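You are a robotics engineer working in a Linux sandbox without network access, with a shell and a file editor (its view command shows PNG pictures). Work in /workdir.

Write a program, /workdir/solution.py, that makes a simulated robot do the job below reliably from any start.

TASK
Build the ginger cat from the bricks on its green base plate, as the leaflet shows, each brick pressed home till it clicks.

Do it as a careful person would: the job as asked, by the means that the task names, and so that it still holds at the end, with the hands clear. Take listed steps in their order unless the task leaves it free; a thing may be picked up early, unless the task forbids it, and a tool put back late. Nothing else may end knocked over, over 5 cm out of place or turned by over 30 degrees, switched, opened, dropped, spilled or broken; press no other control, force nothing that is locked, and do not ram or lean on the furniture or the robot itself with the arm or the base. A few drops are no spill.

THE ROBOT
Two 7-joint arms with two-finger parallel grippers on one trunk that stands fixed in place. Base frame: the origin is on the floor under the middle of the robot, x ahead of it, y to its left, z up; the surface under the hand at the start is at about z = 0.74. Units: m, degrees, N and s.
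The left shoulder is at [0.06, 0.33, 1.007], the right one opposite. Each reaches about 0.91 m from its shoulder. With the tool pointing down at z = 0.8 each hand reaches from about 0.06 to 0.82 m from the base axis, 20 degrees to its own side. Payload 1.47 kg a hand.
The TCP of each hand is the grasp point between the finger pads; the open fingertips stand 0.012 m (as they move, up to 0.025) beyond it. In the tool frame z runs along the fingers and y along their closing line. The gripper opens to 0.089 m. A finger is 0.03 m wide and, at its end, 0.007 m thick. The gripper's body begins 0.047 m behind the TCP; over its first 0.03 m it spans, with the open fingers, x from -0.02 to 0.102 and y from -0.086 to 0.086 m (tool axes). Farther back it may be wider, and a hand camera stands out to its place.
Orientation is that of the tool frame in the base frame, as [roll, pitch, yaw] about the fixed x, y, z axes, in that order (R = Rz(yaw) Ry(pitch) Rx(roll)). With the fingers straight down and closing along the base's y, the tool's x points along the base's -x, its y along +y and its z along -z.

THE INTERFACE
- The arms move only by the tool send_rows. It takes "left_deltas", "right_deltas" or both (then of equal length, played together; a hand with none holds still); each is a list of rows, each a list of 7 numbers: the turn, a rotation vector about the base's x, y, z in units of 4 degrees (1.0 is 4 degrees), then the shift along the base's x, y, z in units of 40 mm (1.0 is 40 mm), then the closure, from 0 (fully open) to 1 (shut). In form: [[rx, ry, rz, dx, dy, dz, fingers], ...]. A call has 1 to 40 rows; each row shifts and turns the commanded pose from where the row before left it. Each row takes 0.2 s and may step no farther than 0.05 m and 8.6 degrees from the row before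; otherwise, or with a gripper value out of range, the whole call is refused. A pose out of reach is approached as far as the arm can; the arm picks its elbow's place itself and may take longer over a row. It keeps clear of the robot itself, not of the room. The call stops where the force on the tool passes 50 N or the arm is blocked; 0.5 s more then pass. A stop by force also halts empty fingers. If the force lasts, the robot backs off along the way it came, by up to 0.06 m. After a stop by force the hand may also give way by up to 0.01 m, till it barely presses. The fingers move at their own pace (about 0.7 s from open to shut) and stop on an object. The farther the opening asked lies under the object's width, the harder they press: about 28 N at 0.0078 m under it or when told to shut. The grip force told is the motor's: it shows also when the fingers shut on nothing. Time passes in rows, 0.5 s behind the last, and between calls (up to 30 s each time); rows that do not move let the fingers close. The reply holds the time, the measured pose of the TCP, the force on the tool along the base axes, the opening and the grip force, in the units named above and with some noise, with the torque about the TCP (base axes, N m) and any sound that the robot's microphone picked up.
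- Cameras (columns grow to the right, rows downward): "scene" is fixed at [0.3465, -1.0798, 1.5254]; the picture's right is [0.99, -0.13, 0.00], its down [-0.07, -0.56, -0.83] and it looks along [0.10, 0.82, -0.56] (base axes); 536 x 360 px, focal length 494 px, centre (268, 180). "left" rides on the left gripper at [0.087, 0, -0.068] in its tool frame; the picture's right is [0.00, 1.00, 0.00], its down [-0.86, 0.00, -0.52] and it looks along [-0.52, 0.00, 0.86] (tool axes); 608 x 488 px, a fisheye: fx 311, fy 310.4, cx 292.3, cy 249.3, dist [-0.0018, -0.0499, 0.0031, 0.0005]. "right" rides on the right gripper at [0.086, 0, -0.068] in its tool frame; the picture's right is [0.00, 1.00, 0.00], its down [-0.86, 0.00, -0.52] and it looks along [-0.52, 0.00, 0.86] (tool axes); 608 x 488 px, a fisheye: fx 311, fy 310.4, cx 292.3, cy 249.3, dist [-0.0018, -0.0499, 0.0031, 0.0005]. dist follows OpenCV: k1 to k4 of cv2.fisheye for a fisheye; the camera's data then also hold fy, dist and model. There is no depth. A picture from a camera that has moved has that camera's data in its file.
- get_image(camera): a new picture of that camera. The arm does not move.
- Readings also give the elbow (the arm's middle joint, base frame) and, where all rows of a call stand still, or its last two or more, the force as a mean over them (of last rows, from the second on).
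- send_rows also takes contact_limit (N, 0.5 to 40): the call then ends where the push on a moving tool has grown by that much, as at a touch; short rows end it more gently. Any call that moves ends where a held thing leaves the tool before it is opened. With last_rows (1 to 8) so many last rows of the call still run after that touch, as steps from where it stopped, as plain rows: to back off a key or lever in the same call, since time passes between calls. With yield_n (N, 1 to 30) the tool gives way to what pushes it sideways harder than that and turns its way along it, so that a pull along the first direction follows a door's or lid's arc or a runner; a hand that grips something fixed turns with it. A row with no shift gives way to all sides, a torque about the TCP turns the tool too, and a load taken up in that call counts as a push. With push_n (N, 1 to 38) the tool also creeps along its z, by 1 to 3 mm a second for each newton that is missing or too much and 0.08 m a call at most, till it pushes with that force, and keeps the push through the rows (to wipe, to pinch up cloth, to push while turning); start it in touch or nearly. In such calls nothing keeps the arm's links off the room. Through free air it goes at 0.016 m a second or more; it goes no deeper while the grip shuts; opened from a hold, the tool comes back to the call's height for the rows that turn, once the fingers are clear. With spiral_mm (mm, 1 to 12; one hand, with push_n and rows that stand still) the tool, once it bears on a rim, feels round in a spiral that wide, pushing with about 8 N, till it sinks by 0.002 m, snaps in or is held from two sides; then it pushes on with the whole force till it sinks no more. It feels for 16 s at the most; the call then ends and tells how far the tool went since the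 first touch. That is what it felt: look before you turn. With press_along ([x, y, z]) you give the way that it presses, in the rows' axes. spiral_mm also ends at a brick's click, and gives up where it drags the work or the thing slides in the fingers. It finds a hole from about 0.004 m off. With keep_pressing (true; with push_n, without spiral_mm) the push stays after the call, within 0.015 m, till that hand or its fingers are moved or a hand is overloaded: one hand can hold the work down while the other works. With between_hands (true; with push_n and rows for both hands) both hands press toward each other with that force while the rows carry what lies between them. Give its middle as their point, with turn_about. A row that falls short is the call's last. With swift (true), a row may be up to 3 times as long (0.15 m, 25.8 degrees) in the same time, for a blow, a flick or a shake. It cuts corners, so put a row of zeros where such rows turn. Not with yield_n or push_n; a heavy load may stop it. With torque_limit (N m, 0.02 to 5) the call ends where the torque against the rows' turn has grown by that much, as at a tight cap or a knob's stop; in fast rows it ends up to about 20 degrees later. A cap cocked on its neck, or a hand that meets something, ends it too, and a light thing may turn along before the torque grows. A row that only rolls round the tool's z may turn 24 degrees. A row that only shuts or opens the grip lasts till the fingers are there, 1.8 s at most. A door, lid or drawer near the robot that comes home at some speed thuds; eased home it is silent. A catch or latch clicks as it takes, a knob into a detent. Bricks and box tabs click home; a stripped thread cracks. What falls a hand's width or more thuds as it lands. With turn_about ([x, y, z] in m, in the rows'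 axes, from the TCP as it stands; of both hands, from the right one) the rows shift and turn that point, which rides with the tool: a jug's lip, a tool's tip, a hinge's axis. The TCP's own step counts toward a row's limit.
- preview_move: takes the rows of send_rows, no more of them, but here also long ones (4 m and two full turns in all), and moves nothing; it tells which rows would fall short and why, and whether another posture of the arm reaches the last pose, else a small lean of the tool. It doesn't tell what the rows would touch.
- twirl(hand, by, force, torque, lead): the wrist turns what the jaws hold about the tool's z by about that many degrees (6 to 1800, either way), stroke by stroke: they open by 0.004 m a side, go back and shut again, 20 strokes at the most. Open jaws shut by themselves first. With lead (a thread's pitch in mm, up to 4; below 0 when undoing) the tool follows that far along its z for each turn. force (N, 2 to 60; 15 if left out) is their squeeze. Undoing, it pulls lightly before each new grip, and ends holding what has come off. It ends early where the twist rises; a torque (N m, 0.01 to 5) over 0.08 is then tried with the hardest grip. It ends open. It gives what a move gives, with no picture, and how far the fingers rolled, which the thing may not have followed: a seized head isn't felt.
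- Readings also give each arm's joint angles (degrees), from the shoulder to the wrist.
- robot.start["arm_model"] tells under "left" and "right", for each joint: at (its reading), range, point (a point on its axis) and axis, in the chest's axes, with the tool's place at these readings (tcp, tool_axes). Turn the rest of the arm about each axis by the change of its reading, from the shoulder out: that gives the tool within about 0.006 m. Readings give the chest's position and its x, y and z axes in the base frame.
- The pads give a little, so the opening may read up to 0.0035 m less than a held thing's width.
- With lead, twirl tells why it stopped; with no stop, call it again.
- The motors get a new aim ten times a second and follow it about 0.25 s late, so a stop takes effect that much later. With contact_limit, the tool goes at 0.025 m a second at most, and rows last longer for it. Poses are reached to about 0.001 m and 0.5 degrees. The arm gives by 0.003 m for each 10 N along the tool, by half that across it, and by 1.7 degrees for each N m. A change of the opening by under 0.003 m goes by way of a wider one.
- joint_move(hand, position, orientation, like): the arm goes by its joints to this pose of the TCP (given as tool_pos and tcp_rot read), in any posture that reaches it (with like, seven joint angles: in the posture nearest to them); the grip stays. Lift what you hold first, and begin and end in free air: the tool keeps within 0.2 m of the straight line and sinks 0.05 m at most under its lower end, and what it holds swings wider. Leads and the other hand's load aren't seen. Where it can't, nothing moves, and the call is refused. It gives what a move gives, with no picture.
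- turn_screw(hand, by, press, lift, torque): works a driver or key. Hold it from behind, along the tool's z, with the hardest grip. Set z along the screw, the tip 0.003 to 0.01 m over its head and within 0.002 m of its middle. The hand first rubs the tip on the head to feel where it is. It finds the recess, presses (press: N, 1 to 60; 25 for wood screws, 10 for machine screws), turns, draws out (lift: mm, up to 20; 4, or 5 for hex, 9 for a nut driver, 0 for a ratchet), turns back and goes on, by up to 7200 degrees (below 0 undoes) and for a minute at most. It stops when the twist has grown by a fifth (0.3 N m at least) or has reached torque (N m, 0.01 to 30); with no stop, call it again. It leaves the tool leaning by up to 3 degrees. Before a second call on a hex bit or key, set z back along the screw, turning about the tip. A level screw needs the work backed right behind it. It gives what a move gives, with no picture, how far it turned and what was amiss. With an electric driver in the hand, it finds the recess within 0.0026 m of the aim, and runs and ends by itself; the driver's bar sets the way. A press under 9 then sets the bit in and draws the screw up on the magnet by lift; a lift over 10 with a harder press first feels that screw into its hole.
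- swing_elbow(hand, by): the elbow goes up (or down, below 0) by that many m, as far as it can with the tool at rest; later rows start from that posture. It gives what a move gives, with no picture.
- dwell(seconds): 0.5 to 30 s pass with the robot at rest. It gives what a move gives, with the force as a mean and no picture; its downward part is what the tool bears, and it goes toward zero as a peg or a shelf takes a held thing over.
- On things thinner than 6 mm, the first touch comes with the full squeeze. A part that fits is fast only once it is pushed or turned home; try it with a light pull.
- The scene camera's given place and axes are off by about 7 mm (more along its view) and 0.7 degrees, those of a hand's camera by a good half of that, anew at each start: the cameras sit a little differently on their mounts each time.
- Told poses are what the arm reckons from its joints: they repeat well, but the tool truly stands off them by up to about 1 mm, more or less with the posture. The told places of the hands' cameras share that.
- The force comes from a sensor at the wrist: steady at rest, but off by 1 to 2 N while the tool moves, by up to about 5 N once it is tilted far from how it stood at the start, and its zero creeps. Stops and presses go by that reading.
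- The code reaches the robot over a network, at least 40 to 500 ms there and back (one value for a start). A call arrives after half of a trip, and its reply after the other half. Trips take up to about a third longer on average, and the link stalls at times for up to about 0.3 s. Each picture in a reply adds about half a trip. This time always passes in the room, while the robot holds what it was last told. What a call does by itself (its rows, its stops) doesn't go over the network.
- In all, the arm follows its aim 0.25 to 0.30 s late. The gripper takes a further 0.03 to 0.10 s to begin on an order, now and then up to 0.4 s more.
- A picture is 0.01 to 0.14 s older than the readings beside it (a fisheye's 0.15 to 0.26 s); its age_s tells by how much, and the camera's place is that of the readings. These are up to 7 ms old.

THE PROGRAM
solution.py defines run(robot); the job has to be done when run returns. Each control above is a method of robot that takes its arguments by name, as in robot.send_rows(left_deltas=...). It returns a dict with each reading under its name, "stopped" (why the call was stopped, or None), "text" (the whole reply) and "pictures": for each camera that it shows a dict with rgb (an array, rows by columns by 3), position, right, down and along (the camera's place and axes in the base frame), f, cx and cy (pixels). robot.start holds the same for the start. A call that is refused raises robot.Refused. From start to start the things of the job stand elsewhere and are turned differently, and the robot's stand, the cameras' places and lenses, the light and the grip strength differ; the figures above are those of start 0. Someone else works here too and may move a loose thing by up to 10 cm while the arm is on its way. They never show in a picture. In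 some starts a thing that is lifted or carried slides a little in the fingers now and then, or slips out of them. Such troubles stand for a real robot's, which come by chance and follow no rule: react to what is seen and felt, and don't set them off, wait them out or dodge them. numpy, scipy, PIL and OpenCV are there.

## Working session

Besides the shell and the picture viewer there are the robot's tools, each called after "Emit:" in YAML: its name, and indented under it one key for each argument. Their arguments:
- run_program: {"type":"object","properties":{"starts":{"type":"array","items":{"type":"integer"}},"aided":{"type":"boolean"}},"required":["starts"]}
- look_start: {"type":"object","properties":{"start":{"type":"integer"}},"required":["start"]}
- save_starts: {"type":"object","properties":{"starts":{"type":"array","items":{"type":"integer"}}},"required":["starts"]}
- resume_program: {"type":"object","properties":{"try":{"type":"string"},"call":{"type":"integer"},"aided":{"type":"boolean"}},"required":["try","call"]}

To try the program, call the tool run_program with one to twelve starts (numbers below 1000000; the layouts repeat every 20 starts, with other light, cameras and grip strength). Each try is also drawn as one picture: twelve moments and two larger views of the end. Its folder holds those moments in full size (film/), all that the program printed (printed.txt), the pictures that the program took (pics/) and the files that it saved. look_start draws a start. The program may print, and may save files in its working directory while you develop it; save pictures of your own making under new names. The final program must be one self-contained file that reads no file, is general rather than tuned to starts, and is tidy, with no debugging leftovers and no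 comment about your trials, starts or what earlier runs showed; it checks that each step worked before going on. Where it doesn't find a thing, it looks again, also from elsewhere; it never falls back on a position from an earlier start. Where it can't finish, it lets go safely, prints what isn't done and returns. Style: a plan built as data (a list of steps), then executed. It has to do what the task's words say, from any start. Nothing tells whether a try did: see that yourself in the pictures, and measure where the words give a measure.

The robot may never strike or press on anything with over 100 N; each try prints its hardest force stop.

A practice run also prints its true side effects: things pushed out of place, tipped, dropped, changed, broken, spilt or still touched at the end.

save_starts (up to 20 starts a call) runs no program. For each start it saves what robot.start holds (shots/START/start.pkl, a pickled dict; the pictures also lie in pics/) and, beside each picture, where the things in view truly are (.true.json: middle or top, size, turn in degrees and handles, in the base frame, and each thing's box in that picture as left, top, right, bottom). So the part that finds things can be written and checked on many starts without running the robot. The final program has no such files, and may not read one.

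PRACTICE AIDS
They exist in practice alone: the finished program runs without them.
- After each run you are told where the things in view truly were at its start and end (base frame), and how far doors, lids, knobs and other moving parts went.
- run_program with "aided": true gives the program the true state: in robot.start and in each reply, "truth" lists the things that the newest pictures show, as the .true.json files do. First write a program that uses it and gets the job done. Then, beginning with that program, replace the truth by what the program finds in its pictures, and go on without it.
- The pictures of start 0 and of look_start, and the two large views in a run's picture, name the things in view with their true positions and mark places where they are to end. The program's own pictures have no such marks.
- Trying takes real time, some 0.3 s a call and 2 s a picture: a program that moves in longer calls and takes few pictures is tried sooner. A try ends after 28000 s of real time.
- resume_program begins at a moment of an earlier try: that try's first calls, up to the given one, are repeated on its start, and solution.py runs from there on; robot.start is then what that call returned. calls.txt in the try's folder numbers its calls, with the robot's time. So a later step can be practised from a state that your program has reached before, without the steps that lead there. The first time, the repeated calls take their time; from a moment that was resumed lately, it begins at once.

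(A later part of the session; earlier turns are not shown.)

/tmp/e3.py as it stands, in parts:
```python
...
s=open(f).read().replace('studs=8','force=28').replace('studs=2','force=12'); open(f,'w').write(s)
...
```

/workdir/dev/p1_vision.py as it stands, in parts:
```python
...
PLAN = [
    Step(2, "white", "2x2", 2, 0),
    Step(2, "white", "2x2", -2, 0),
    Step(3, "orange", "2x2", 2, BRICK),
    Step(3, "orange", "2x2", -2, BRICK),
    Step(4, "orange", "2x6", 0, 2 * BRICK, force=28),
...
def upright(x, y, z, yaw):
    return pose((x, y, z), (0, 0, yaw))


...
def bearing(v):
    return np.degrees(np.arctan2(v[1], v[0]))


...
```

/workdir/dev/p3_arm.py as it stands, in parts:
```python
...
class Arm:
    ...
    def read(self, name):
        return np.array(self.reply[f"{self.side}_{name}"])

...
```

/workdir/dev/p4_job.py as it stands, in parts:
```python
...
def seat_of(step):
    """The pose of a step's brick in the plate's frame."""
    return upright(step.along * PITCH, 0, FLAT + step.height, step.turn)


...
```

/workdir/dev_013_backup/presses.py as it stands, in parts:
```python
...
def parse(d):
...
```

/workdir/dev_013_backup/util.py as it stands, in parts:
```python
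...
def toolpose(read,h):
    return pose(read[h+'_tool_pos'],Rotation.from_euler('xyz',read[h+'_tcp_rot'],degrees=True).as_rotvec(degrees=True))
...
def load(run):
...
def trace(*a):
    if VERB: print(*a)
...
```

```bash
cd /workdir; export OMP_NUM_THREADS=1
cat > dev/t20.py <<'E'
exec(open('/workdir/dev/util.py').read())
import re
from presses import parse
A=[];K={}
for d in sorted(glob.glob(f'/workdir/runs/{sys.argv[1]}*')):
    L=pickle.load(open(d+'/log.pkl','rb')); cur=None
    for p in parse(d):
        if p['kind']=='press' and any(s[5] for s in p['S']): K.setdefault({'l1x28':'lime','o2x26':'tail','o2x64':'2x6'}.get(p['name'],'4'),[]).append([s[0] for s in p['S'] if s[5]][0])
    for l in open(d+'/trace.txt'):
        w=l.split()
        if w[1]=='.' and w[2] in('hover','edge','touch'):
            g=re.findall(r'\[([^\]]*)\]',l); v=np.array([float(x) for x in g[0].split()]); e=L[int(w[0].split('/')[1])]
            if e['built']>17: continue
            R=(e['plate']@seat_of(PLAN[e['built']]))[:3,:3]; t=toolpose(e['read'],e['hand'])[:3,3]-(.06,.33*(1 if e['hand']=='left' else -1),0)
            v=np.r_[(R@v)[:2],(upright(0,0,0,-bearing(t))[:3,:3]@R@v)[:2],(R@[float(x) for x in g[1].split()])[:2]]
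            if w[2]=='hover': cur=[v]
            elif cur is not None:
                cur.append(v)
                if w[2]=='touch': A.append(cur); cur=None
for k,v in K.items(): print(k,Counter(v))
A=np.array(A)
for i in range(5): print(i,'rms xy',np.sqrt((A[:,i,:2]**2).mean(0)),'mean rad/tan',A[:,i,2:4].mean(0),'std',A[:,i,2:4].std(0))
D=A[:,4]-A[:,3]; print('last drift rad/tan',D[:,2:4].mean(0),D[:,2:4].std(0))
for a in A[abs(A[:,3,:2]).max(1)>.72][:22]: print(a[:,0].round(1),a[:,1].round(1),a[3,4:].round(1))
E
python dev/t20.py 016
```

```text
4 Counter({'14.3': 121, '18': 38, '10.7': 4})
2x6 Counter({'28': 12})
tail Counter({'8.67': 10, '7': 2})
lime Counter({'8.67': 18, '10.3': 3})
0 rms xy [0.469 0.514] mean rad/tan [-0.006 -0.016] std [0.485 0.499]
1 rms xy [0.438 0.428] mean rad/tan [-0.049  0.004] std [0.441 0.422]
2 rms xy [0.411 0.446] mean rad/tan [-0.082  0.013] std [0.414 0.435]
3 rms xy [0.383 0.414] mean rad/tan [-0.043 -0.013] std [0.368 0.425]
4 rms xy [0.421 0.427] mean rad/tan [ 0.224 -0.017] std [0.39  0.396]
last drift rad/tan [ 0.267 -0.004] [0.245 0.219]
[ 0.4  0.7 -1.3  0.2  0.5] [ 0.7 -0.7  0.6  0.8  0.8] [-0.  -0.1]
[-0.1 -0.1 -0.3 -0.5 -0.4] [0.4 0.6 0.6 0.7 0.3] [0.1 0.2]
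[-0.1 -0.1 -0.4  0.3  0.5] [-0.2 -0.4 -0.4 -0.7 -0.5] [ 0.3 -0. ]
[ 0.6 -0.6 -0.8 -0.3 -0.1] [-0.6  0.4  1.6 -0.9 -1.1] [0.1 0.1]
[ 0.5 -0.8 -0.6 -0.8 -0.6] [-0.9  0.5 -0.6 -0.6 -0. ] [-0.1  0.1]
[-0.3  0.1  0.1 -0.4  0. ] [-0.7  0.5  0.7 -0.9 -1. ] [-0.1  0.2]
[ 0.8  0.1 -0.5 -0.7 -0.1] [ 0.8 -0.8  0.1  0.2  0.2] [0.1 0.2]
[-0.   0.4  0.7 -0.5 -0.1] [ 0.6 -0.3 -0.5 -0.9 -1. ] [0.1 0.1]
[-0.7 -0.7 -0.7 -0.8 -0.5] [-0.3 -0.2 -0.1  0.2 -0.3] [0.  0.2]
[0.5 0.3 0.7 0.5 0.7] [-0.9  0.7 -0.8 -0.9 -1.1] [-0.2 -0.1]
[ 0.5 -0.6 -0.7 -0.7 -0.6] [-0.3  0.5  0.3  0.3  0. ] [-0.1  0.1]
[0.2 0.  0.4 0.3 0.3] [-1.1  0.7 -0.7 -1.  -0.1] [-0.1  0. ]
[-0.8  1.1 -0.7 -0.9 -0.4] [ 0.8 -1.   0.5  0.8  0.6] [0.1 0. ]
[-0.6  0.4  0.7  0.6  0.5] [-0.8  0.5 -0.8 -0.8 -0.5] [-0.  -0.2]
[0.1 0.5 0.5 0.6 0.3] [ 0.5 -0.4 -0.3 -0.8 -0.5] [-0.1  0.1]
[-0.3 -0.6 -0.8 -0.7 -0.3] [ 0.7 -0.2 -0.2 -0.4 -0.6] [0.1 0. ]
[-0.2 -0.6  0.1 -0.1  0. ] [ 0.9 -0.6  0.7  0.8  0.5] [0.2 0. ]
[ 0.6 -0.7  0.2  0.8  0. ] [-0.   0.7 -1.4  0.2 -0.2] [-0.2 -0.2]
[ 0.7 -0.2 -0.6  0.6  0.5] [-0.4 -0.7  0.1  0.8  1. ] [ 0.2 -0.2]
[ 0.2 -0.7  0.7  0.8  1.1] [ 0.  -0.1 -0.7 -0.2 -0.4] [-0.1 -0.1]
[-0.2  0.6  0.7  0.7  1. ] [ 0.6 -0.5 -0.6 -0.5 -0.2] [ 0.  -0.2]
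[-0.   0.6 -0.6 -0.6 -0.3] [-0.8  0.6  0.7  0.8  0.8] [0.1 0.1]
```

```bash
cd /workdir; wc -l dev/p*.py; cat dev/build.py
```

```text
  375 dev/p1_vision.py
  298 dev/p2_find.py
  208 dev/p3_arm.py
  610 dev/p4_job.py
   25 dev/presses.py
 1516 total
"""build.py [final] | build.py resume RUN CALL | build.py extra.py"""
import sys,glob,pickle
src="\n\n".join(open(f).read().rstrip("\n")+"\n" for f in sorted(glob.glob('/workdir/dev/p[0-9]_*.py')))
args=sys.argv[1:]
if 'final' in args: src="".join(l for l in src.splitlines(True) if not l.rstrip().endswith('# DEV'))
else:
    src+=open('/workdir/dev/devtail.py').read()
    if args[:1]==['resume']:
        S=pickle.load(open(f'/workdir/runs/{args[1]}/states.pkl','rb'))
        src+=f'''
def _survey(self):
    s = pickle.loads({S[int(args[2])]!r})
    def brick(d):
        if d is None: return None
        b = Brick.__new__(Brick); vars(b).update(d, body=SHAPES[d["shape"]]); return b
    vars(self.table).update(s["table"], built=PLAN[:s["table"]["built"]], bricks=[brick(d) for d in s["table"]["bricks"]])
    for a, d in zip(self.arms, s["arms"]): vars(a).update(d, brick=brick(d["brick"]))
    self.ears.home = s["home"]
    NCALL[0] = {int(args[2])}
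Job.survey = _survey
'''
        args=args[3:]
    for f in args: src+=open(f).read()
compile(src,'solution.py','exec');open('/workdir/solution.py','w').write(src);print(len(src.splitlines()),'lines')
```

```bash
cd /workdir; cat dev/p1_vision.py
```

```text
"""Build the brick cat of the leaflet on its base plate.

Things are found by fitting edge models of them to the pictures of the hand cameras. Each hand camera is
calibrated on the base plate. A held brick and the model are measured in one picture, lined up, and the brick is
pressed straight down until it clicks.
"""
from collections import Counter, namedtuple
from contextlib import suppress
from itertools import chain, product

import cv2
import numpy as np
from scipy.optimize import least_squares
from scipy.spatial.transform import Rotation

# ---------------------------------------------------------------------------------------------------- the plan

PITCH, BRICK, FLAT, PLAY = 0.016, 0.0192, 0.0064, 0.0004
STUD_HEIGHT, STUD_RADIUS, STUD_BORE = 0.0043, 0.0046, 0.0029
TABLE = 0.74

# along: the brick's middle in studs from the plate's middle, toward the head; height: its foot above the plate;
# turn: degrees about the vertical; force: the most that it is pressed with, in N; hold: the middle of the studs that
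# it goes onto, in studs from its own; beside: a neighbour stands on its head side.
Step = namedtuple("Step", "panel colour shape along height turn force hold beside", defaults=(0, 18, 0, False))
PLAN = [
    Step(2, "white", "2x2", 2, 0),
    Step(2, "white", "2x2", -2, 0),
    Step(3, "orange", "2x2", 2, BRICK),
    Step(3, "orange", "2x2", -2, BRICK),
    Step(4, "orange", "2x6", 0, 2 * BRICK, force=28),
    Step(5, "white", "2x2", 2, 3 * BRICK),
    Step(5, "brown", "2x2", 0, 3 * BRICK, beside=True),
    Step(5, "orange", "2x2", -2, 3 * BRICK, beside=True),
    Step(6, "red", "flat", 2, 4 * BRICK),
    Step(6, "orange", "2x2", -3, 4 * BRICK, force=12, hold=0.5),
    Step(7, "white", "2x4", 2, 4 * BRICK + FLAT),
    Step(7, "brown", "2x2", -3, 5 * BRICK),
    Step(8, "lime", "1x2", 3.5, 5 * BRICK + FLAT, force=12),
    Step(8, "orange", "2x2", 2, 5 * BRICK + FLAT, beside=True),
    Step(8, "lime", "1x2", 0.5, 5 * BRICK + FLAT, force=12, beside=True),
    Step(9, "orange", "slope", 3, 6 * BRICK + FLAT, turn=180),
    Step(9, "orange", "slope", 1, 6 * BRICK + FLAT, beside=True),
    Step(9, "white", "round", -3, 6 * BRICK),
]
KINDS = {(step.colour, step.shape) for step in PLAN}

# ---------------------------------------------------------------------------------------------------- geometry

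EX, EY, EZ = np.eye(3)


def pose(place=(0, 0, 0), turn=(0, 0, 0)):
    """4x4 pose from a place and a rotation vector in degrees."""
    m = np.eye(4)
    m[:3, :3] = Rotation.from_rotvec(np.array(turn, float), degrees=True).as_matrix()
    m[:3, 3] = place
    return m


def upright(x, y, z, yaw):
    return pose((x, y, z), (0, 0, yaw))


def raised(m, height):
    return pose(height * EZ) @ m


def turned(m, angles):
    return [m @ upright(0, 0, 0, angle) for angle in angles]


def apply(m, points):
    return np.asarray(points) @ m[:3, :3].T + m[:3, 3]


def turn_of(m):
    return Rotation.from_matrix(m[:3, :3]).as_rotvec(degrees=True)


def bearing(v):
    return np.degrees(np.arctan2(v[1], v[0]))


def yaw_of(m):
    return bearing(m[:3, 0])


def level(m):
    return upright(*m[:3, 3], yaw_of(m))


def direction(angle):
    return np.array([np.cos(np.radians(angle)), np.sin(np.radians(angle)), 0])


def wrap(angle, period=360):
    return (angle + period / 2) % period - period / 2


def unit(v):
    return v / np.maximum(np.linalg.norm(v, axis=-1, keepdims=True), 1e-12)


def grid(*axes):
    return np.stack(np.meshgrid(*axes, indexing="ij"), -1).reshape(-1, len(axes))


def spread(half, step):
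    """Values from -half to half, at most a step apart, zero among them."""
    return np.linspace(-half, half, 2 * int(np.ceil(half / step)) + 1)


inv, norm = np.linalg.inv, np.linalg.norm


def line_samples(a, b, side1, side2, step):
    """Edge samples, each: point, tangent and the outward normals of the two faces that meet there."""
    a, b = np.array(a, float), np.array(b, float)
    count = max(1, int(round(norm(b - a) / step)))
    return [(a + (b - a) * (i + 0.5) / count, unit(b - a), side1, side2) for i in range(count)]


def ring_samples(centre, radius, face, step, wall=False):
    count = 4 * int(np.ceil(np.pi * radius / 2 / step))
    spokes = [direction(360 * (i + 0.5) / count) for i in range(count)]
    return [(centre + radius * s, np.cross(EZ, s), face, s if wall else face) for s in spokes]


class Shape:
    """Edge model of a brick. Origin: middle of its foot; x along its columns of studs; a slope falls toward +x."""
    STEP = 0.0025

    def __init__(self, columns, rows, height, symmetry, form="box"):
        self.symmetry, self.height = symmetry, height
        a, b = self.half = np.array([columns, rows]) * PITCH / 2 - PLAY / 2
        self.studs = (grid(range(columns), range(rows)) - (np.array([columns, rows]) - 1) / 2) * PITCH
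        profile = [(-a, PLAY / 2), (a, PLAY / 2), (a, height), (-a, height)]
        if form == "slope":
            profile[2:3] = [(a, 0.004), (0, height)]
            self.studs = self.studs[self.studs[:, 0] < 0]
        profile = np.array([(x, 0, z) for x, z in profile])
        normals = unit(np.cross(EY, np.roll(profile, -1, 0) - profile))
        planes = [(*n, n @ p) for n, p in zip(normals, profile)] + [(*EY, b), (*-EY, b)]
        corners = [p + s * b * EY for p in profile for s in (-1, 1)]
        edges = []
        if form == "round":
            edges += ring_samples(0 * EZ, a, -EZ, self.STEP, True) + ring_samples(height * EZ, a, EZ, self.STEP, True)
            planes += [(*direction(t), a) for t in range(15, 360, 30)]
            corners = [a * direction(t) + z * EZ for t in range(0, 360, 30) for z in (0, height)]
        else:
            for i, p in enumerate(profile):
                edges += line_samples(p - b * EY, p + b * EY, normals[i], normals[i - 1], self.STEP)
                for side in (-EY, EY):
                    edges += line_samples(profile[i - 1] + b * side, p + b * side, normals[i - 1], side, self.STEP)
        outline = len(edges)
        for x, y in self.studs:
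            for radius in (STUD_RADIUS, STUD_BORE):
                edges += ring_samples(np.array([x, y, height + STUD_HEIGHT]), radius, EZ, self.STEP)
        self.edges = np.array(edges)
        self.outline = np.arange(len(edges)) < outline
        self.planes, self.corners = np.array(planes), np.array(corners)
        self.middle = np.array([0, 0, height / 2])

    def hides(self, place, eye, points):
        """Which of the points this brick, at that place, hides from the eye."""
        back = inv(place)
        points, eye = apply(back, points), apply(back, eye)
        hidden = solid_hides(self.planes, eye, points)
        low = ~hidden & (points[:, 2] < self.height + STUD_HEIGHT - 0.0005)
        if eye[2] > self.height + 0.02 and low.any():
            slant = (eye - points[low])[:, :2] / (eye - points[low])[:, 2:]
            for z in (self.height + STUD_HEIGHT / 2, self.height + STUD_HEIGHT):
                passing = points[low, :2] + slant * (z - points[low, 2:])
                hidden[low] |= norm(passing[:, None] - self.studs, axis=2).min(1) < STUD_RADIUS + 0.0005
        return hidden


def solid_hides(planes, eye, points):
    """Which lines from the points to the eye cross the convex solid."""
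    outside = points @ planes[:, :3].T - (planes[:, 3] + 0.0003)
    rate = unit(eye - points) @ planes[:, :3].T + 1e-12
    crossing = -outside / rate
    enter = np.where(rate < 0, crossing, -np.inf).max(1)
    leave = np.where(rate > 0, crossing, np.inf).min(1)
    return leave > np.maximum(enter, 0.003)


def box_planes(low, high):
    return np.c_[np.vstack([np.eye(3), -np.eye(3)]), np.r_[high, -np.array(low)]]


SHAPES = {
    "2x2": Shape(2, 2, BRICK, 90), "2x4": Shape(4, 2, BRICK, 180), "2x6": Shape(6, 2, BRICK, 180),
    "1x2": Shape(1, 2, BRICK, 180), "flat": Shape(2, 2, FLAT, 90), "slope": Shape(2, 2, BRICK, 360, "slope"),
    "round": Shape(2, 2, BRICK, 90, "round"),
}
PLATE = Shape(8, 6, FLAT, 180)


def finger_reach(opening):
    """How far the fingertips stand beyond the TCP."""
    return np.interp(opening, [0, 0.016, 0.032, 0.049, 0.0615, 0.089], [0.0246, 0.025, 0.0247, 0.023, 0.0208, 0.0122])


# ---------------------------------------------------------------------------------------------------- pictures

def sample(image, pixels):
    """Bilinear values of the image at an array of pixels (rows, columns, 2)."""
    return cv2.remap(image, np.asarray(pixels, np.float32), None, cv2.INTER_LINEAR)


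def gradients(rgb, gamma):
    image = cv2.GaussianBlur(255 * (rgb.astype(np.float32) / 255 + 0.02) ** gamma, (0, 0), 0.6)
    return cv2.Scharr(image, -1, 1, 0, scale=1 / 32), cv2.Scharr(image, -1, 0, 1, scale=1 / 32)


class View:
    """A picture of a hand camera with its geometry and its edges.

    Edges are told from noise on a perceptual scale (grain) and located in near-linear light (gx, gy), where blur
    does not shift them.
    """

    def __init__(self, picture, tool, opening, mount):
        self.rgb, self.tool, self.opening = picture["rgb"], tool, opening
        self.camera = tool @ mount
        self.focal = np.array([picture["f"], picture["fy"]])
        self.centre = np.array([picture["cx"], picture["cy"]])
        self.lens = np.r_[np.array(picture["dist"])[::-1], 1]
        self.gx, self.gy = gradients(self.rgb, 1.8)
        gx, gy = gradients(self.rgb, 0.75)
        xx, xy, yy = (gx * gx).sum(2), (gx * gy).sum(2), (gy * gy).sum(2)
        self.power = xx + yy
        self.faint = 2 + 1.5 * float(np.sqrt(np.percentile(self.power[40:280, 120:480], 40)))
        level = self.power + self.faint ** 2 + 0.3 * cv2.GaussianBlur(self.power, (0, 0), 2)
        self.grain = {0: np.dstack([(xx - yy) / level, 2 * xy / level])}

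    @property
    def eye(self):
        return self.camera[:3, 3]

    def project(self, points, camera=None):
        camera = self.camera if camera is None else camera
        p = (np.asarray(points) - camera[:3, 3]) @ camera[:3, :3]
        r = np.maximum(np.hypot(p[..., 0], p[..., 1]), 1e-9)
        angle = np.minimum(np.arctan2(r, p[..., 2]), 1.45)
        return self.centre + self.focal * p[..., :2] * (angle * np.polyval(self.lens, angle ** 2) / r)[..., None]

    def on_level(self, pixels, z):
        """Where the pixels' rays meet the level z."""
        p = (np.asarray(pixels, float) - self.centre) / self.focal
        bent = np.minimum(norm(p, axis=-1, keepdims=True), 1.1)
        angle = bent
        for _ in range(12):
            angle = bent / np.polyval(self.lens, angle ** 2)
        rays = np.concatenate([unit(p) * np.sin(angle), np.cos(angle)], -1) @ self.camera[:3, :3].T
        return self.eye + rays * (z - self.eye[2]) / np.minimum(rays[..., 2:], -0.01)

    def shows(self, points):
        """Which points lie in the picture and not behind the gripper."""
        pixels = self.project(points)
        shown = (pixels > 3).all(1) & (pixels < np.array(self.rgb.shape[1::-1]) - 4).all(1)
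        shown &= norm((pixels - self.centre) / self.focal, axis=1) < 0.97
        back = inv(self.tool)
        points, eye = apply(back, points), apply(back, self.eye)
        y, z = self.opening / 2 + 0.0008, finger_reach(self.opening)
        boxes = [((-0.016, y, z - 0.06), (0.016, y + 0.008, z + 0.001)),
                 ((-0.016, y, z - 0.06), (0.016, y + 0.014, z - 0.019)),
                 ((-0.02, y + 0.002, -0.06), (0.02, 0.075, z - 0.045))]
        for low, high in boxes:
            for flip in ((1, 1, 1), (1, -1, 1)):
                shown &= ~solid_hides(box_planes(low, high), eye * flip, points * flip)
        return shown & (unit(points - eye) @ (0.44, 0, 0.9) > 0)

    def across(self, points, tangents):
        """Pixels of edge samples and the unit normals of the edges there."""
        pixels = self.project(points)
        along = unit(self.project(points + 1e-4 * tangents) - pixels)
        return pixels, along[..., ::-1] * (1, -1)

    def support(self, pixels, normals, blur=0):
        """From -1 to 1: how clearly the picture has an edge with that normal at each pixel."""
        if blur not in self.grain:
            self.grain[blur] = cv2.GaussianBlur(self.grain[0], (0, 0), blur)
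        grain = sample(self.grain[blur], pixels if pixels.ndim == 3 else pixels[None]).reshape(pixels.shape)
        x, y = np.moveaxis(normals.astype(np.float32), -1, 0)
        return grain[..., 0] * (x * x - y * y) + grain[..., 1] * (2 * x * y)

    def nearest_edges(self, pixels, normals, reach):
        """Distance along each normal to the likeliest edge within reach, and how far to trust it."""
        steps = spread(reach + 1, 0.5)
        at = pixels[:, None] + steps[:, None] * normals[:, None]
        gx, gy = sample(self.gx, at), sample(self.gy, at)
        nx, ny = normals[:, 0, None, None], normals[:, 1, None, None]
        rise = cv2.blur(norm(gx * nx + gy * ny, axis=2), (3, 1))
        trust = np.maximum(self.support(at, normals[:, None]), 0)
        peak = (rise[:, 1:-1] > rise[:, :-2]) & (rise[:, 1:-1] >= rise[:, 2:])
        best = (peak * (trust * np.exp(-(steps / reach) ** 2))[:, 1:-1]).argmax(1) + 1
        rows = np.arange(len(pixels))
        before, top, after = (rise[rows, best + i] for i in (-1, 0, 1))
        fraction = np.clip(0.5 * (after - before) / np.maximum(2 * top - before - after, 1e-6), -0.5, 0.5)
        return steps[best] + fraction * (steps[1] - steps[0]), trust[rows, best] * peak[rows, best - 1]


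def facing(edges, eye):
    sight = unit(eye - edges[..., 0, :])
    return np.maximum((sight * edges[..., 2, :]).sum(-1), (sight * edges[..., 3, :]).sum(-1)) > 0.1


def moved(edges, m):
    edges = edges @ m[:3, :3].T
    edges[..., 0, :] += m[:3, 3]
    return edges


def visible_edges(view, parts, place, others=()):
    """The edge samples that the view shows of the parts (shape, pose) of a body at a place, in the body's frame."""
    edges = np.concatenate([moved(shape.edges, m) for shape, m in parts])
    world = moved(edges, place)
    keep = facing(world, view.eye) & view.shows(world[:, 0])
    for shape, m in [(shape, place @ m) for shape, m in parts] + list(others):
        keep[keep] = ~shape.hides(m, view.eye, world[keep, 0])
    return edges[keep]


def align(groups, model, leeway, reaches):
    """Robust least squares of edge samples against pictures.

    groups: (view, edges); model(x) gives for each group the body's and the camera's pose; leeway: how far each
    parameter is expected to be from zero; reaches: the search distance in pixels of each round.
    """
    leeway = np.array(leeway, float)
    x = np.zeros(len(leeway))

    def pixels(values):
        return np.concatenate([view.project(apply(body, edges[:, 0]), camera)
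                               for (view, edges), (body, camera) in zip(groups, model(values * leeway))])

    for reach in reaches:
        now = pixels(x)
        found, first = [], 0
        for (view, edges), (body, _) in zip(groups, model(x * leeway)):
            if len(edges):
                world = moved(edges, body)
                normals = view.across(world[:, 0], world[:, 1])[1]
                found.append((normals, *view.nearest_edges(now[first:first + len(edges)], normals, reach)))
                first += len(edges)
        if not found:
            break
        normals, gap, trust = (np.concatenate(column) for column in zip(*found))
        slope = np.stack([((pixels(x + 0.01 * e) - now) * normals).sum(1) / 0.01 for e in np.eye(len(x))], 1)
        change = np.zeros(len(x))
        for scale in (reach, reach / 2, reach / 3):
            weight = trust / (1 + ((gap - slope @ change) / scale) ** 2) ** 2
            change = np.linalg.solve(slope.T * weight @ slope + np.eye(len(x)), slope.T * weight @ gap - x)
        x += change
    return x * leeway


def nudge(place, x):
    """The pose shifted by x[:3] and turned by x[3:6], both in its own axes."""
    return place @ pose(x[:3], x[3:6])


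def refine(view, edges, place, leeway, reaches=(3, 2, 1.5)):
    return nudge(place, align([(view, edges)], lambda x: [(nudge(place, x), view.camera)], leeway, reaches))


def agreement(view, edges, place):
    """Mean support that the picture gives to the edges of a body at a place."""
    if len(edges) < 8:
        return 0.0
    world = moved(edges, place)
    return float(view.support(*view.across(world[:, 0], world[:, 1])).mean())
```

```bash
cd /workdir; cat dev/p2_find.py
```

```text
# ---------------------------------------------------------------------------------------------------- finding things

WORK_AREA = np.array([[0.15, -0.66], [0.88, 0.66]])
ALONE = np.eye(4)
CONVINCING = 0.27

# Weights for each colour: of a brick top's darkest and middling RGB, of the table's RGB round it, and a constant.
COLOURS = {
    "white": (-3.5, 1.8, 2.9, 0.9, 4.2, 5.3, -1.5, -3.0, -6.2, 2.4),
    "lime": (-3.6, 8.8, -5.8, -2.5, 9.6, -7.6, -0.9, -0.1, 1.4, 0.3),
    "orange": (2.9, 0.5, -2.3, 7.1, 2.3, -9.1, -5.4, -4.2, 7.4, 2.5),
    "red": (5.1, -9.7, 4.2, 4.6, -15.9, 8.8, -0.2, 3.0, -0.2, -2.0),
    "brown": (-0.9, -1.4, 0.9, -10.0, -0.1, 2.6, 7.9, 4.3, -2.4, -3.3),
}


def search(view, edges, places, half, step, chance=0.15):
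    """The best of the places, each also tried shifted along its own x and y by up to half."""
    shifts = grid(spread(half[0], step), spread(half[1], step))
    blur = round(min(step, 0.002) * view.focal[0] / norm(view.eye - places[0][:3, 3])) / 2
    best = -np.inf, places[0]
    for place in places:
        world = moved(edges, place)
        world = world[facing(world, view.eye)]
        if len(world):
            pixels = view.project(world[:, 0] + (shifts @ place[:3, :2].T)[:, None])
            scores = (view.support(pixels, view.across(world[:, 0], world[:, 1])[1], blur) - chance).sum(1)
            if scores.max() > best[0]:
                best = scores.max(), place @ pose((*shifts[scores.argmax()], 0))
    return best[1]


def silhouette(view, points, grow=0):
    """Mask of the convex outline of the points, grown or shrunk by that many pixels."""
    mask = np.zeros(view.rgb.shape[:2], np.uint8)
    hull = cv2.convexHull(np.round(view.project(points)).astype(np.int32))
    cv2.fillConvexPoly(mask, hull, 1)
    if grow:
        cv2.polylines(mask, [hull], True, int(grow > 0), 2 * abs(grow))
    return mask > 0


def level_map(view, z, steepest):
    """Points of a level, 2 mm apart, their pixels, and which of them the view shows steeply enough."""
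    xs, ys = (np.arange(low, high, 0.002) for low, high in WORK_AREA.T)
    points = grid(xs, ys, [z])
    shown = norm(points[:, :2] - view.eye[:2], axis=1) < (view.eye[2] - z) * np.tan(np.radians(steepest))
    shown[shown] = view.shows(points[shown])
    points = points.reshape(len(xs), len(ys), 3)
    return points, view.project(points), shown.reshape(len(xs), len(ys))


def plate_green(rgb):
    r, g, b = np.moveaxis(rgb.astype(np.float32), -1, 0)
    return (g > 1.15 * r + 6) & (g > b + 4) & (b - r > -0.45 * (g - r))


def guess_plate(view):
    """The place of a plate-sized rectangle that covers the most green, or None."""
    points, pixels, shown = level_map(view, TABLE + FLAT, 66)
    green = shown & plate_green(sample(view.rgb, pixels))
    votes = np.where(green, 1, -0.3 * shown).astype(np.float32)
    row, column = np.unravel_index(cv2.blur(green.astype(np.float32), (55, 55)).argmax(), green.shape)
    best = 400, None
    for yaw in range(0, 180, 2):
        c, s, _ = direction(yaw)
        to_map = np.array([[c, s, column - 80 * (c + s)], [-s, c, row - 80 * (c - s)]])
        patch = cv2.warpAffine(votes, to_map, (161, 161), flags=cv2.WARP_INVERSE_MAP | cv2.INTER_LINEAR)
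        _, score, _, at = cv2.minMaxLoc(cv2.boxFilter(patch, -1, (49, 65), normalize=False))
        if score > best[0]:
            y, x = to_map @ (*at, 1) * 0.002
            best = score, upright(points[0, 0, 0] + x, points[0, 0, 1] + y, TABLE, yaw)
    return best[1]


def fit_model(view, parts, guess, others=(), rough=False):
    """Pose and agreement of the plate with the bricks on it, near a guess. rough: the camera is not calibrated."""
    edges = visible_edges(view, parts, guess, others)
    if len(edges) < 150:
        return guess, 0.0
    few = edges[::1 + len(edges) // 500 * 2]
    places = [raised(p, lift) for p in turned(guess, spread(5.6, 1.4)) for lift in spread(0.012 * rough, 0.003)]
    leeway = (0.003, 0.003, 0.005, 0.5, 0.5, 2) if rough else (0.003, 0.003, 0.001, 0.1, 0.1, 2)
    place = refine(view, edges, search(view, few, places, (0.008, 0.008), 0.0014), leeway, (4, 3, 2))
    place = search(view, edges, [place], (3 * PITCH, 3 * PITCH), 1.01 * PITCH)
    edges = visible_edges(view, parts, place, others)
    place = refine(view, edges, place, leeway, (2, 1.5, 1.5))
    return place, agreement(view, edges, place)


def fit_mount(mount, views, places):
    """How a camera sits on its mount, given where the plate seems to be in its views.

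    Returns the camera's pose in the tool's frame, the plate's pose and each view's misfit in pixels.
    """
    marks = grid(spread(PLATE.half[0], 0.04), spread(PLATE.half[1], 0.05), [FLAT])
    shown = [marks[view.shows(apply(place, marks))] for view, place in zip(views, places)]
    seen = [view.project(apply(place, points)) for view, place, points in zip(views, places, shown)]
    leeway = np.array([0.004, 0.004, 0.007, 0.5, 0.5, 0.5, 0.05, 0.05, 10])

    def model(x):
        x = x * leeway
        return nudge(mount, x), upright(*(places[-1][:2, 3] + x[6:8]), TABLE, yaw_of(places[-1]) + x[8])

    def misfits(x):
        camera, plate = model(x)
        return [(view.project(apply(plate, points), view.tool @ camera) - pixels).ravel()
                for view, points, pixels in zip(views, shown, seen)]

    best = least_squares(lambda x: np.concatenate(misfits(x) + [x]), np.zeros(9)).x
    return (*model(best), [np.sqrt(np.mean(misfit ** 2)) for misfit in misfits(best)])


def fit_held(view, shape, held, lifted):
    """Pose of a held brick in the tool's frame, near the last known one, and whether it sits square in the fingers.

    One picture tells distance poorly. So a brick that still stands on something is sought sideways, and a lifted one
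    up and down, the way that it slides. If a tilted pose explains the picture better, it sits askew.
    """
    body, guess = SHAPES[shape], view.tool @ held
    spin = 8 if shape == "round" else 0

    def fit(sideways, drops, pitches, leeway):
        places = [raised(guess, -drop) @ pose(turn=(0, *turn)) for drop, *turn in grid(drops, pitches, spread(spin, 4))]
        place = search(view, visible_edges(view, [(body, ALONE)], guess), places, (sideways, 0.0008), 0.0008)
        edges = visible_edges(view, [(body, ALONE)], place)
        place = refine(view, edges, place, (*leeway, 1 + spin / 4), (3, 2, 1.5, 1.5))
        trace("held", (inv(guess) @ place)[:3, 3] * 1000, turn_of(inv(guess) @ place), agreement(view, edges, place))  # DEV
        return inv(view.tool) @ place, agreement(view, edges, place)

    if not lifted:
        square, quality = fit(0.007, [0], [0], (0.002, 0.001, 0.0001, 0.1, 0.2))
        return square, quality > 0.2
    square, quality = fit(0, np.arange(-0.006, 0.0125, 0.001), [0], (0.00003, 0.001, 0.002, 0.1, 0.1))
    askew, better = fit(0.007, np.arange(-0.003, 0.0095, 0.002), spread(24, 4), (0.002, 0.001, 0.002, 0.3, 3))
    if better > max(quality + 0.05, CONVINCING) and abs(turn_of(inv(held) @ askew)[1]) > 4:
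        trace("   ASKEW")  # DEV
        return askew, False
    if abs((square - held)[2, 3]) > 0.001: trace("   SLID")  # DEV
    return (square, True) if quality > 0.2 else (held, False)


class Brick:
    """A loose brick as one picture shows it; votes: how much speaks for each colour, from earlier pictures too."""

    def __init__(self, view, shape, place):
        self.shape, self.place, self.votes = shape, place, None
        self.body = SHAPES[shape]
        edges = visible_edges(view, [(self.body, ALONE)], place)
        self.agreement = agreement(view, edges, place)
        self.studs = agreement(view, edges[edges[:, 0, 2] > self.body.height + 0.001], place)
        self.score = len(edges) * (self.agreement - 0.25)
        self.distance = norm(view.eye - self.middle)

    @property
    def colours(self):
        """The colours that this shape comes in, the likeliest first."""
        return sorted((colour for colour, shape in KINDS if shape == self.shape), key=self.votes.get, reverse=True)

    @property
    def kind(self):
        return self.colours[0], self.shape

    @property
    def sure(self):
        first, *others = self.colours
        return all(self.votes[first] > self.votes[other] + 3 for other in others)

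    @property
    def middle(self):
        return apply(self.place, self.body.middle)

    @property
    def corners(self):
        return apply(self.place, self.body.corners)

    def gap(self, point):
        """Distance from the brick's body to a point."""
        size = (*self.body.half, self.body.height / 2)
        return norm(np.maximum(abs(apply(inv(self.place), point) - self.body.middle) - size, 0), axis=-1)

    def overlaps(self, other):
        return min(self.gap(other.middle), other.gap(self.middle)) < 0.0075


def best_of(bricks):
    return max(bricks, key=lambda brick: brick.score, default=None)


def colour_votes(view, brick):
    """How much speaks for each colour, or None. The brick's top is weighed against the table round it: that
    discounts glare and shade."""
    def tone(pixels, darkest, lightest):
        pixels = pixels[np.argsort(pixels.sum(1, dtype=int))]
        return pixels[int(darkest * len(pixels)):int(lightest * len(pixels)) + 1].mean(0) / 100

    foot = np.r_[brick.middle[:2], TABLE]
    ring = foot + [(brick.body.half.max() + 0.02) * direction(angle) for angle in range(0, 360, 10)]
    ring = ring[view.shows(ring) & ~brick.body.hides(brick.place, view.eye, ring)]
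    smooth = cv2.GaussianBlur(view.rgb, (0, 0), 0.6)
    whole = smooth[silhouette(view, brick.corners, -1)]
    if len(ring) < 6 or len(whole) < 30:
        return None
    around = sample(smooth, view.project(ring)[None])[0]
    if plate_green(whole).mean() > 0.5 or plate_green(around).mean() > 0.6:
        return None
    top = smooth[silhouette(view, brick.corners[brick.body.corners[:, 2] > 0.002], -1)]
    top = top if len(top) >= 8 else whole
    tones = np.r_[tone(top, 0, 0.15), tone(top, 0.4, 0.8), tone(around, 0.4, 0.9), 1]
    return {colour: tones @ weights for colour, weights in COLOURS.items()}


def fit_brick(view, shape, guess, half, turn, step):
    body = SHAPES[shape]
    place = search(view, body.edges[::2], turned(guess, range(0, body.symmetry, turn)), (half, half), step)
    edges = visible_edges(view, [(body, ALONE)], place)
    return Brick(view, shape, refine(view, edges, place, (0.003, 0.003, 0.0003, 0, 0, 5), (3, 2, 1.5, 1.5)))


def identify(view, spot):
    """The brick that best explains the picture round a spot, or None: small shapes first, then others on their studs."""
    fits = [fit_brick(view, shape, upright(*spot[:2], TABLE, 0), 0.018, 10, 0.0018) for shape in ("flat", "2x2", "1x2", "round")]
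    if best_of(fits).score < 0:
        return None
    for shape in ("2x2", "1x2", "slope", "2x4", "2x6"):
        fits.append(fit_brick(view, shape, best_of(fits[1:]).place, 2.5 * PITCH, 90, 0.51 * PITCH))
    votes = colour_votes(view, best_of(fits))
    if votes is None:
        return None
    for brick in fits:
        brick.votes = votes
    return best_of(brick for brick in fits
                   if votes[brick.colours[0]] > max(votes.values()) - 4 and brick.agreement > 0.3 and brick.studs > 0.15)


def find_bricks(view, known):
    """The loose bricks that a view shows whole; known: (shape, pose) of the things that are something else."""
    points, pixels, shown = level_map(view, TABLE + 0.017, 54)
    shown = cv2.erode(shown.astype(np.uint8), np.ones((3, 3), np.uint8)) > 0
    untried = cv2.erode(shown.astype(np.uint8), np.ones((11, 11), np.uint8)) > 0
    sharp = np.minimum(norm(view.grain[0], axis=2) / 0.65, 1) ** 4
    ways = sample(unit(view.grain[0]), pixels)
    for shape, place in known:
        sharp[silhouette(view, apply(place, shape.corners), 6)] = 0
    bricks = []
    for _ in range(30):
        amount = sample(sharp, pixels) * shown
        one_way = norm(cv2.GaussianBlur(ways * amount[..., None], (0, 0), 6), axis=2)
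        busy = (cv2.GaussianBlur(amount, (0, 0), 6) - one_way) * untried
        if busy.max() < 0.1:
            break
        spot = points.reshape(-1, 3)[busy.argmax()]
        untried &= norm(points - spot, axis=2) > 0.022
        brick = identify(view, spot)
        if brick:
            sharp[silhouette(view, brick.corners, 6)] = 0
            bricks.append(brick)
    return [a for a in bricks
            if view.shows(a.corners).mean() > 0.8 and not any(b.score > a.score and a.overlaps(b) for b in bricks)]


class Leaflet:
    """Edge model of the leaning A3 leaflet with its ruled panels. Origin: middle of its foot; x points to its back."""

    def __init__(self):
        up, face = np.array([0.5, 0, 0.866]), np.array([-0.866, 0, 0.5])
        lines = [((-0.21, v), (0.21, v)) for v in (0, 0, 0.297)]
        lines += [((y, 0), (y, 0.297)) for y in (-0.21, 0.21)]
        lines += [((-0.2, v), (0.2, v)) for v in (0.008, 0.094, 0.181, 0.267)]
        lines += [((y, 0.094), (y, 0.267)) for y in (-0.1005, 0, 0.1005)]
        lines += [((y, 0.008), (y, 0.094)) for y in (-0.05, 0.1005)]
        self.edges = np.array([edge for (y0, v0), (y1, v1) in lines
                               for edge in line_samples(y0 * EY + v0 * up, y1 * EY + v1 * up, face, face, 0.015)])
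        self.corners = np.array([(x, y, z) for x, z in ((0, 0), (0.149, 0.257), (0.17, 0)) for y in spread(0.21, 0.06)])
        self.points = grid(spread(0.21, 0.015), np.linspace(0, 0.297, 21)) @ np.array([EY, up])


LEAFLET = Leaflet()


def find_leaflet(views):
    """The leaflet's pose, or None: a coarse search over the far part of the table, then a fit."""
    spots = grid(np.arange(0.45, 1.0, 0.008), np.arange(-0.6, 0.6, 0.016), [TABLE])
    guesses = []
    for yaw in range(-40, 41, 2):
        edges = moved(LEAFLET.edges[::4], upright(0, 0, 0, yaw))
        total = sum(view.support(*view.across(spots[:, None] + edges[:, 0], edges[:, 1]), 3).sum(1) for view in views)
        guesses += [(total[i], upright(*spots[i], yaw)) for i in np.argsort(total)[-2:]]
    best = 10, None
    for _, guess in sorted(guesses, key=lambda g: -g[0])[:8]:
        groups = [(view, LEAFLET.edges[view.shows(apply(guess, LEAFLET.edges[:, 0]))]) for view in views]
        place = nudge(guess, align(groups, lambda x: [(nudge(guess, x), view.camera) for view in views],
                                   (0.01, 0.01, 0.002, 0, 0.5, 2), (6, 4, 3, 2)))
        score = sum(len(edges) * (agreement(view, edges, place) - CONVINCING) for view, edges in groups)
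        if score > best[0]:
            best = score, place
    trace("leaflet score", best[0])  # DEV
    return best[1]
```

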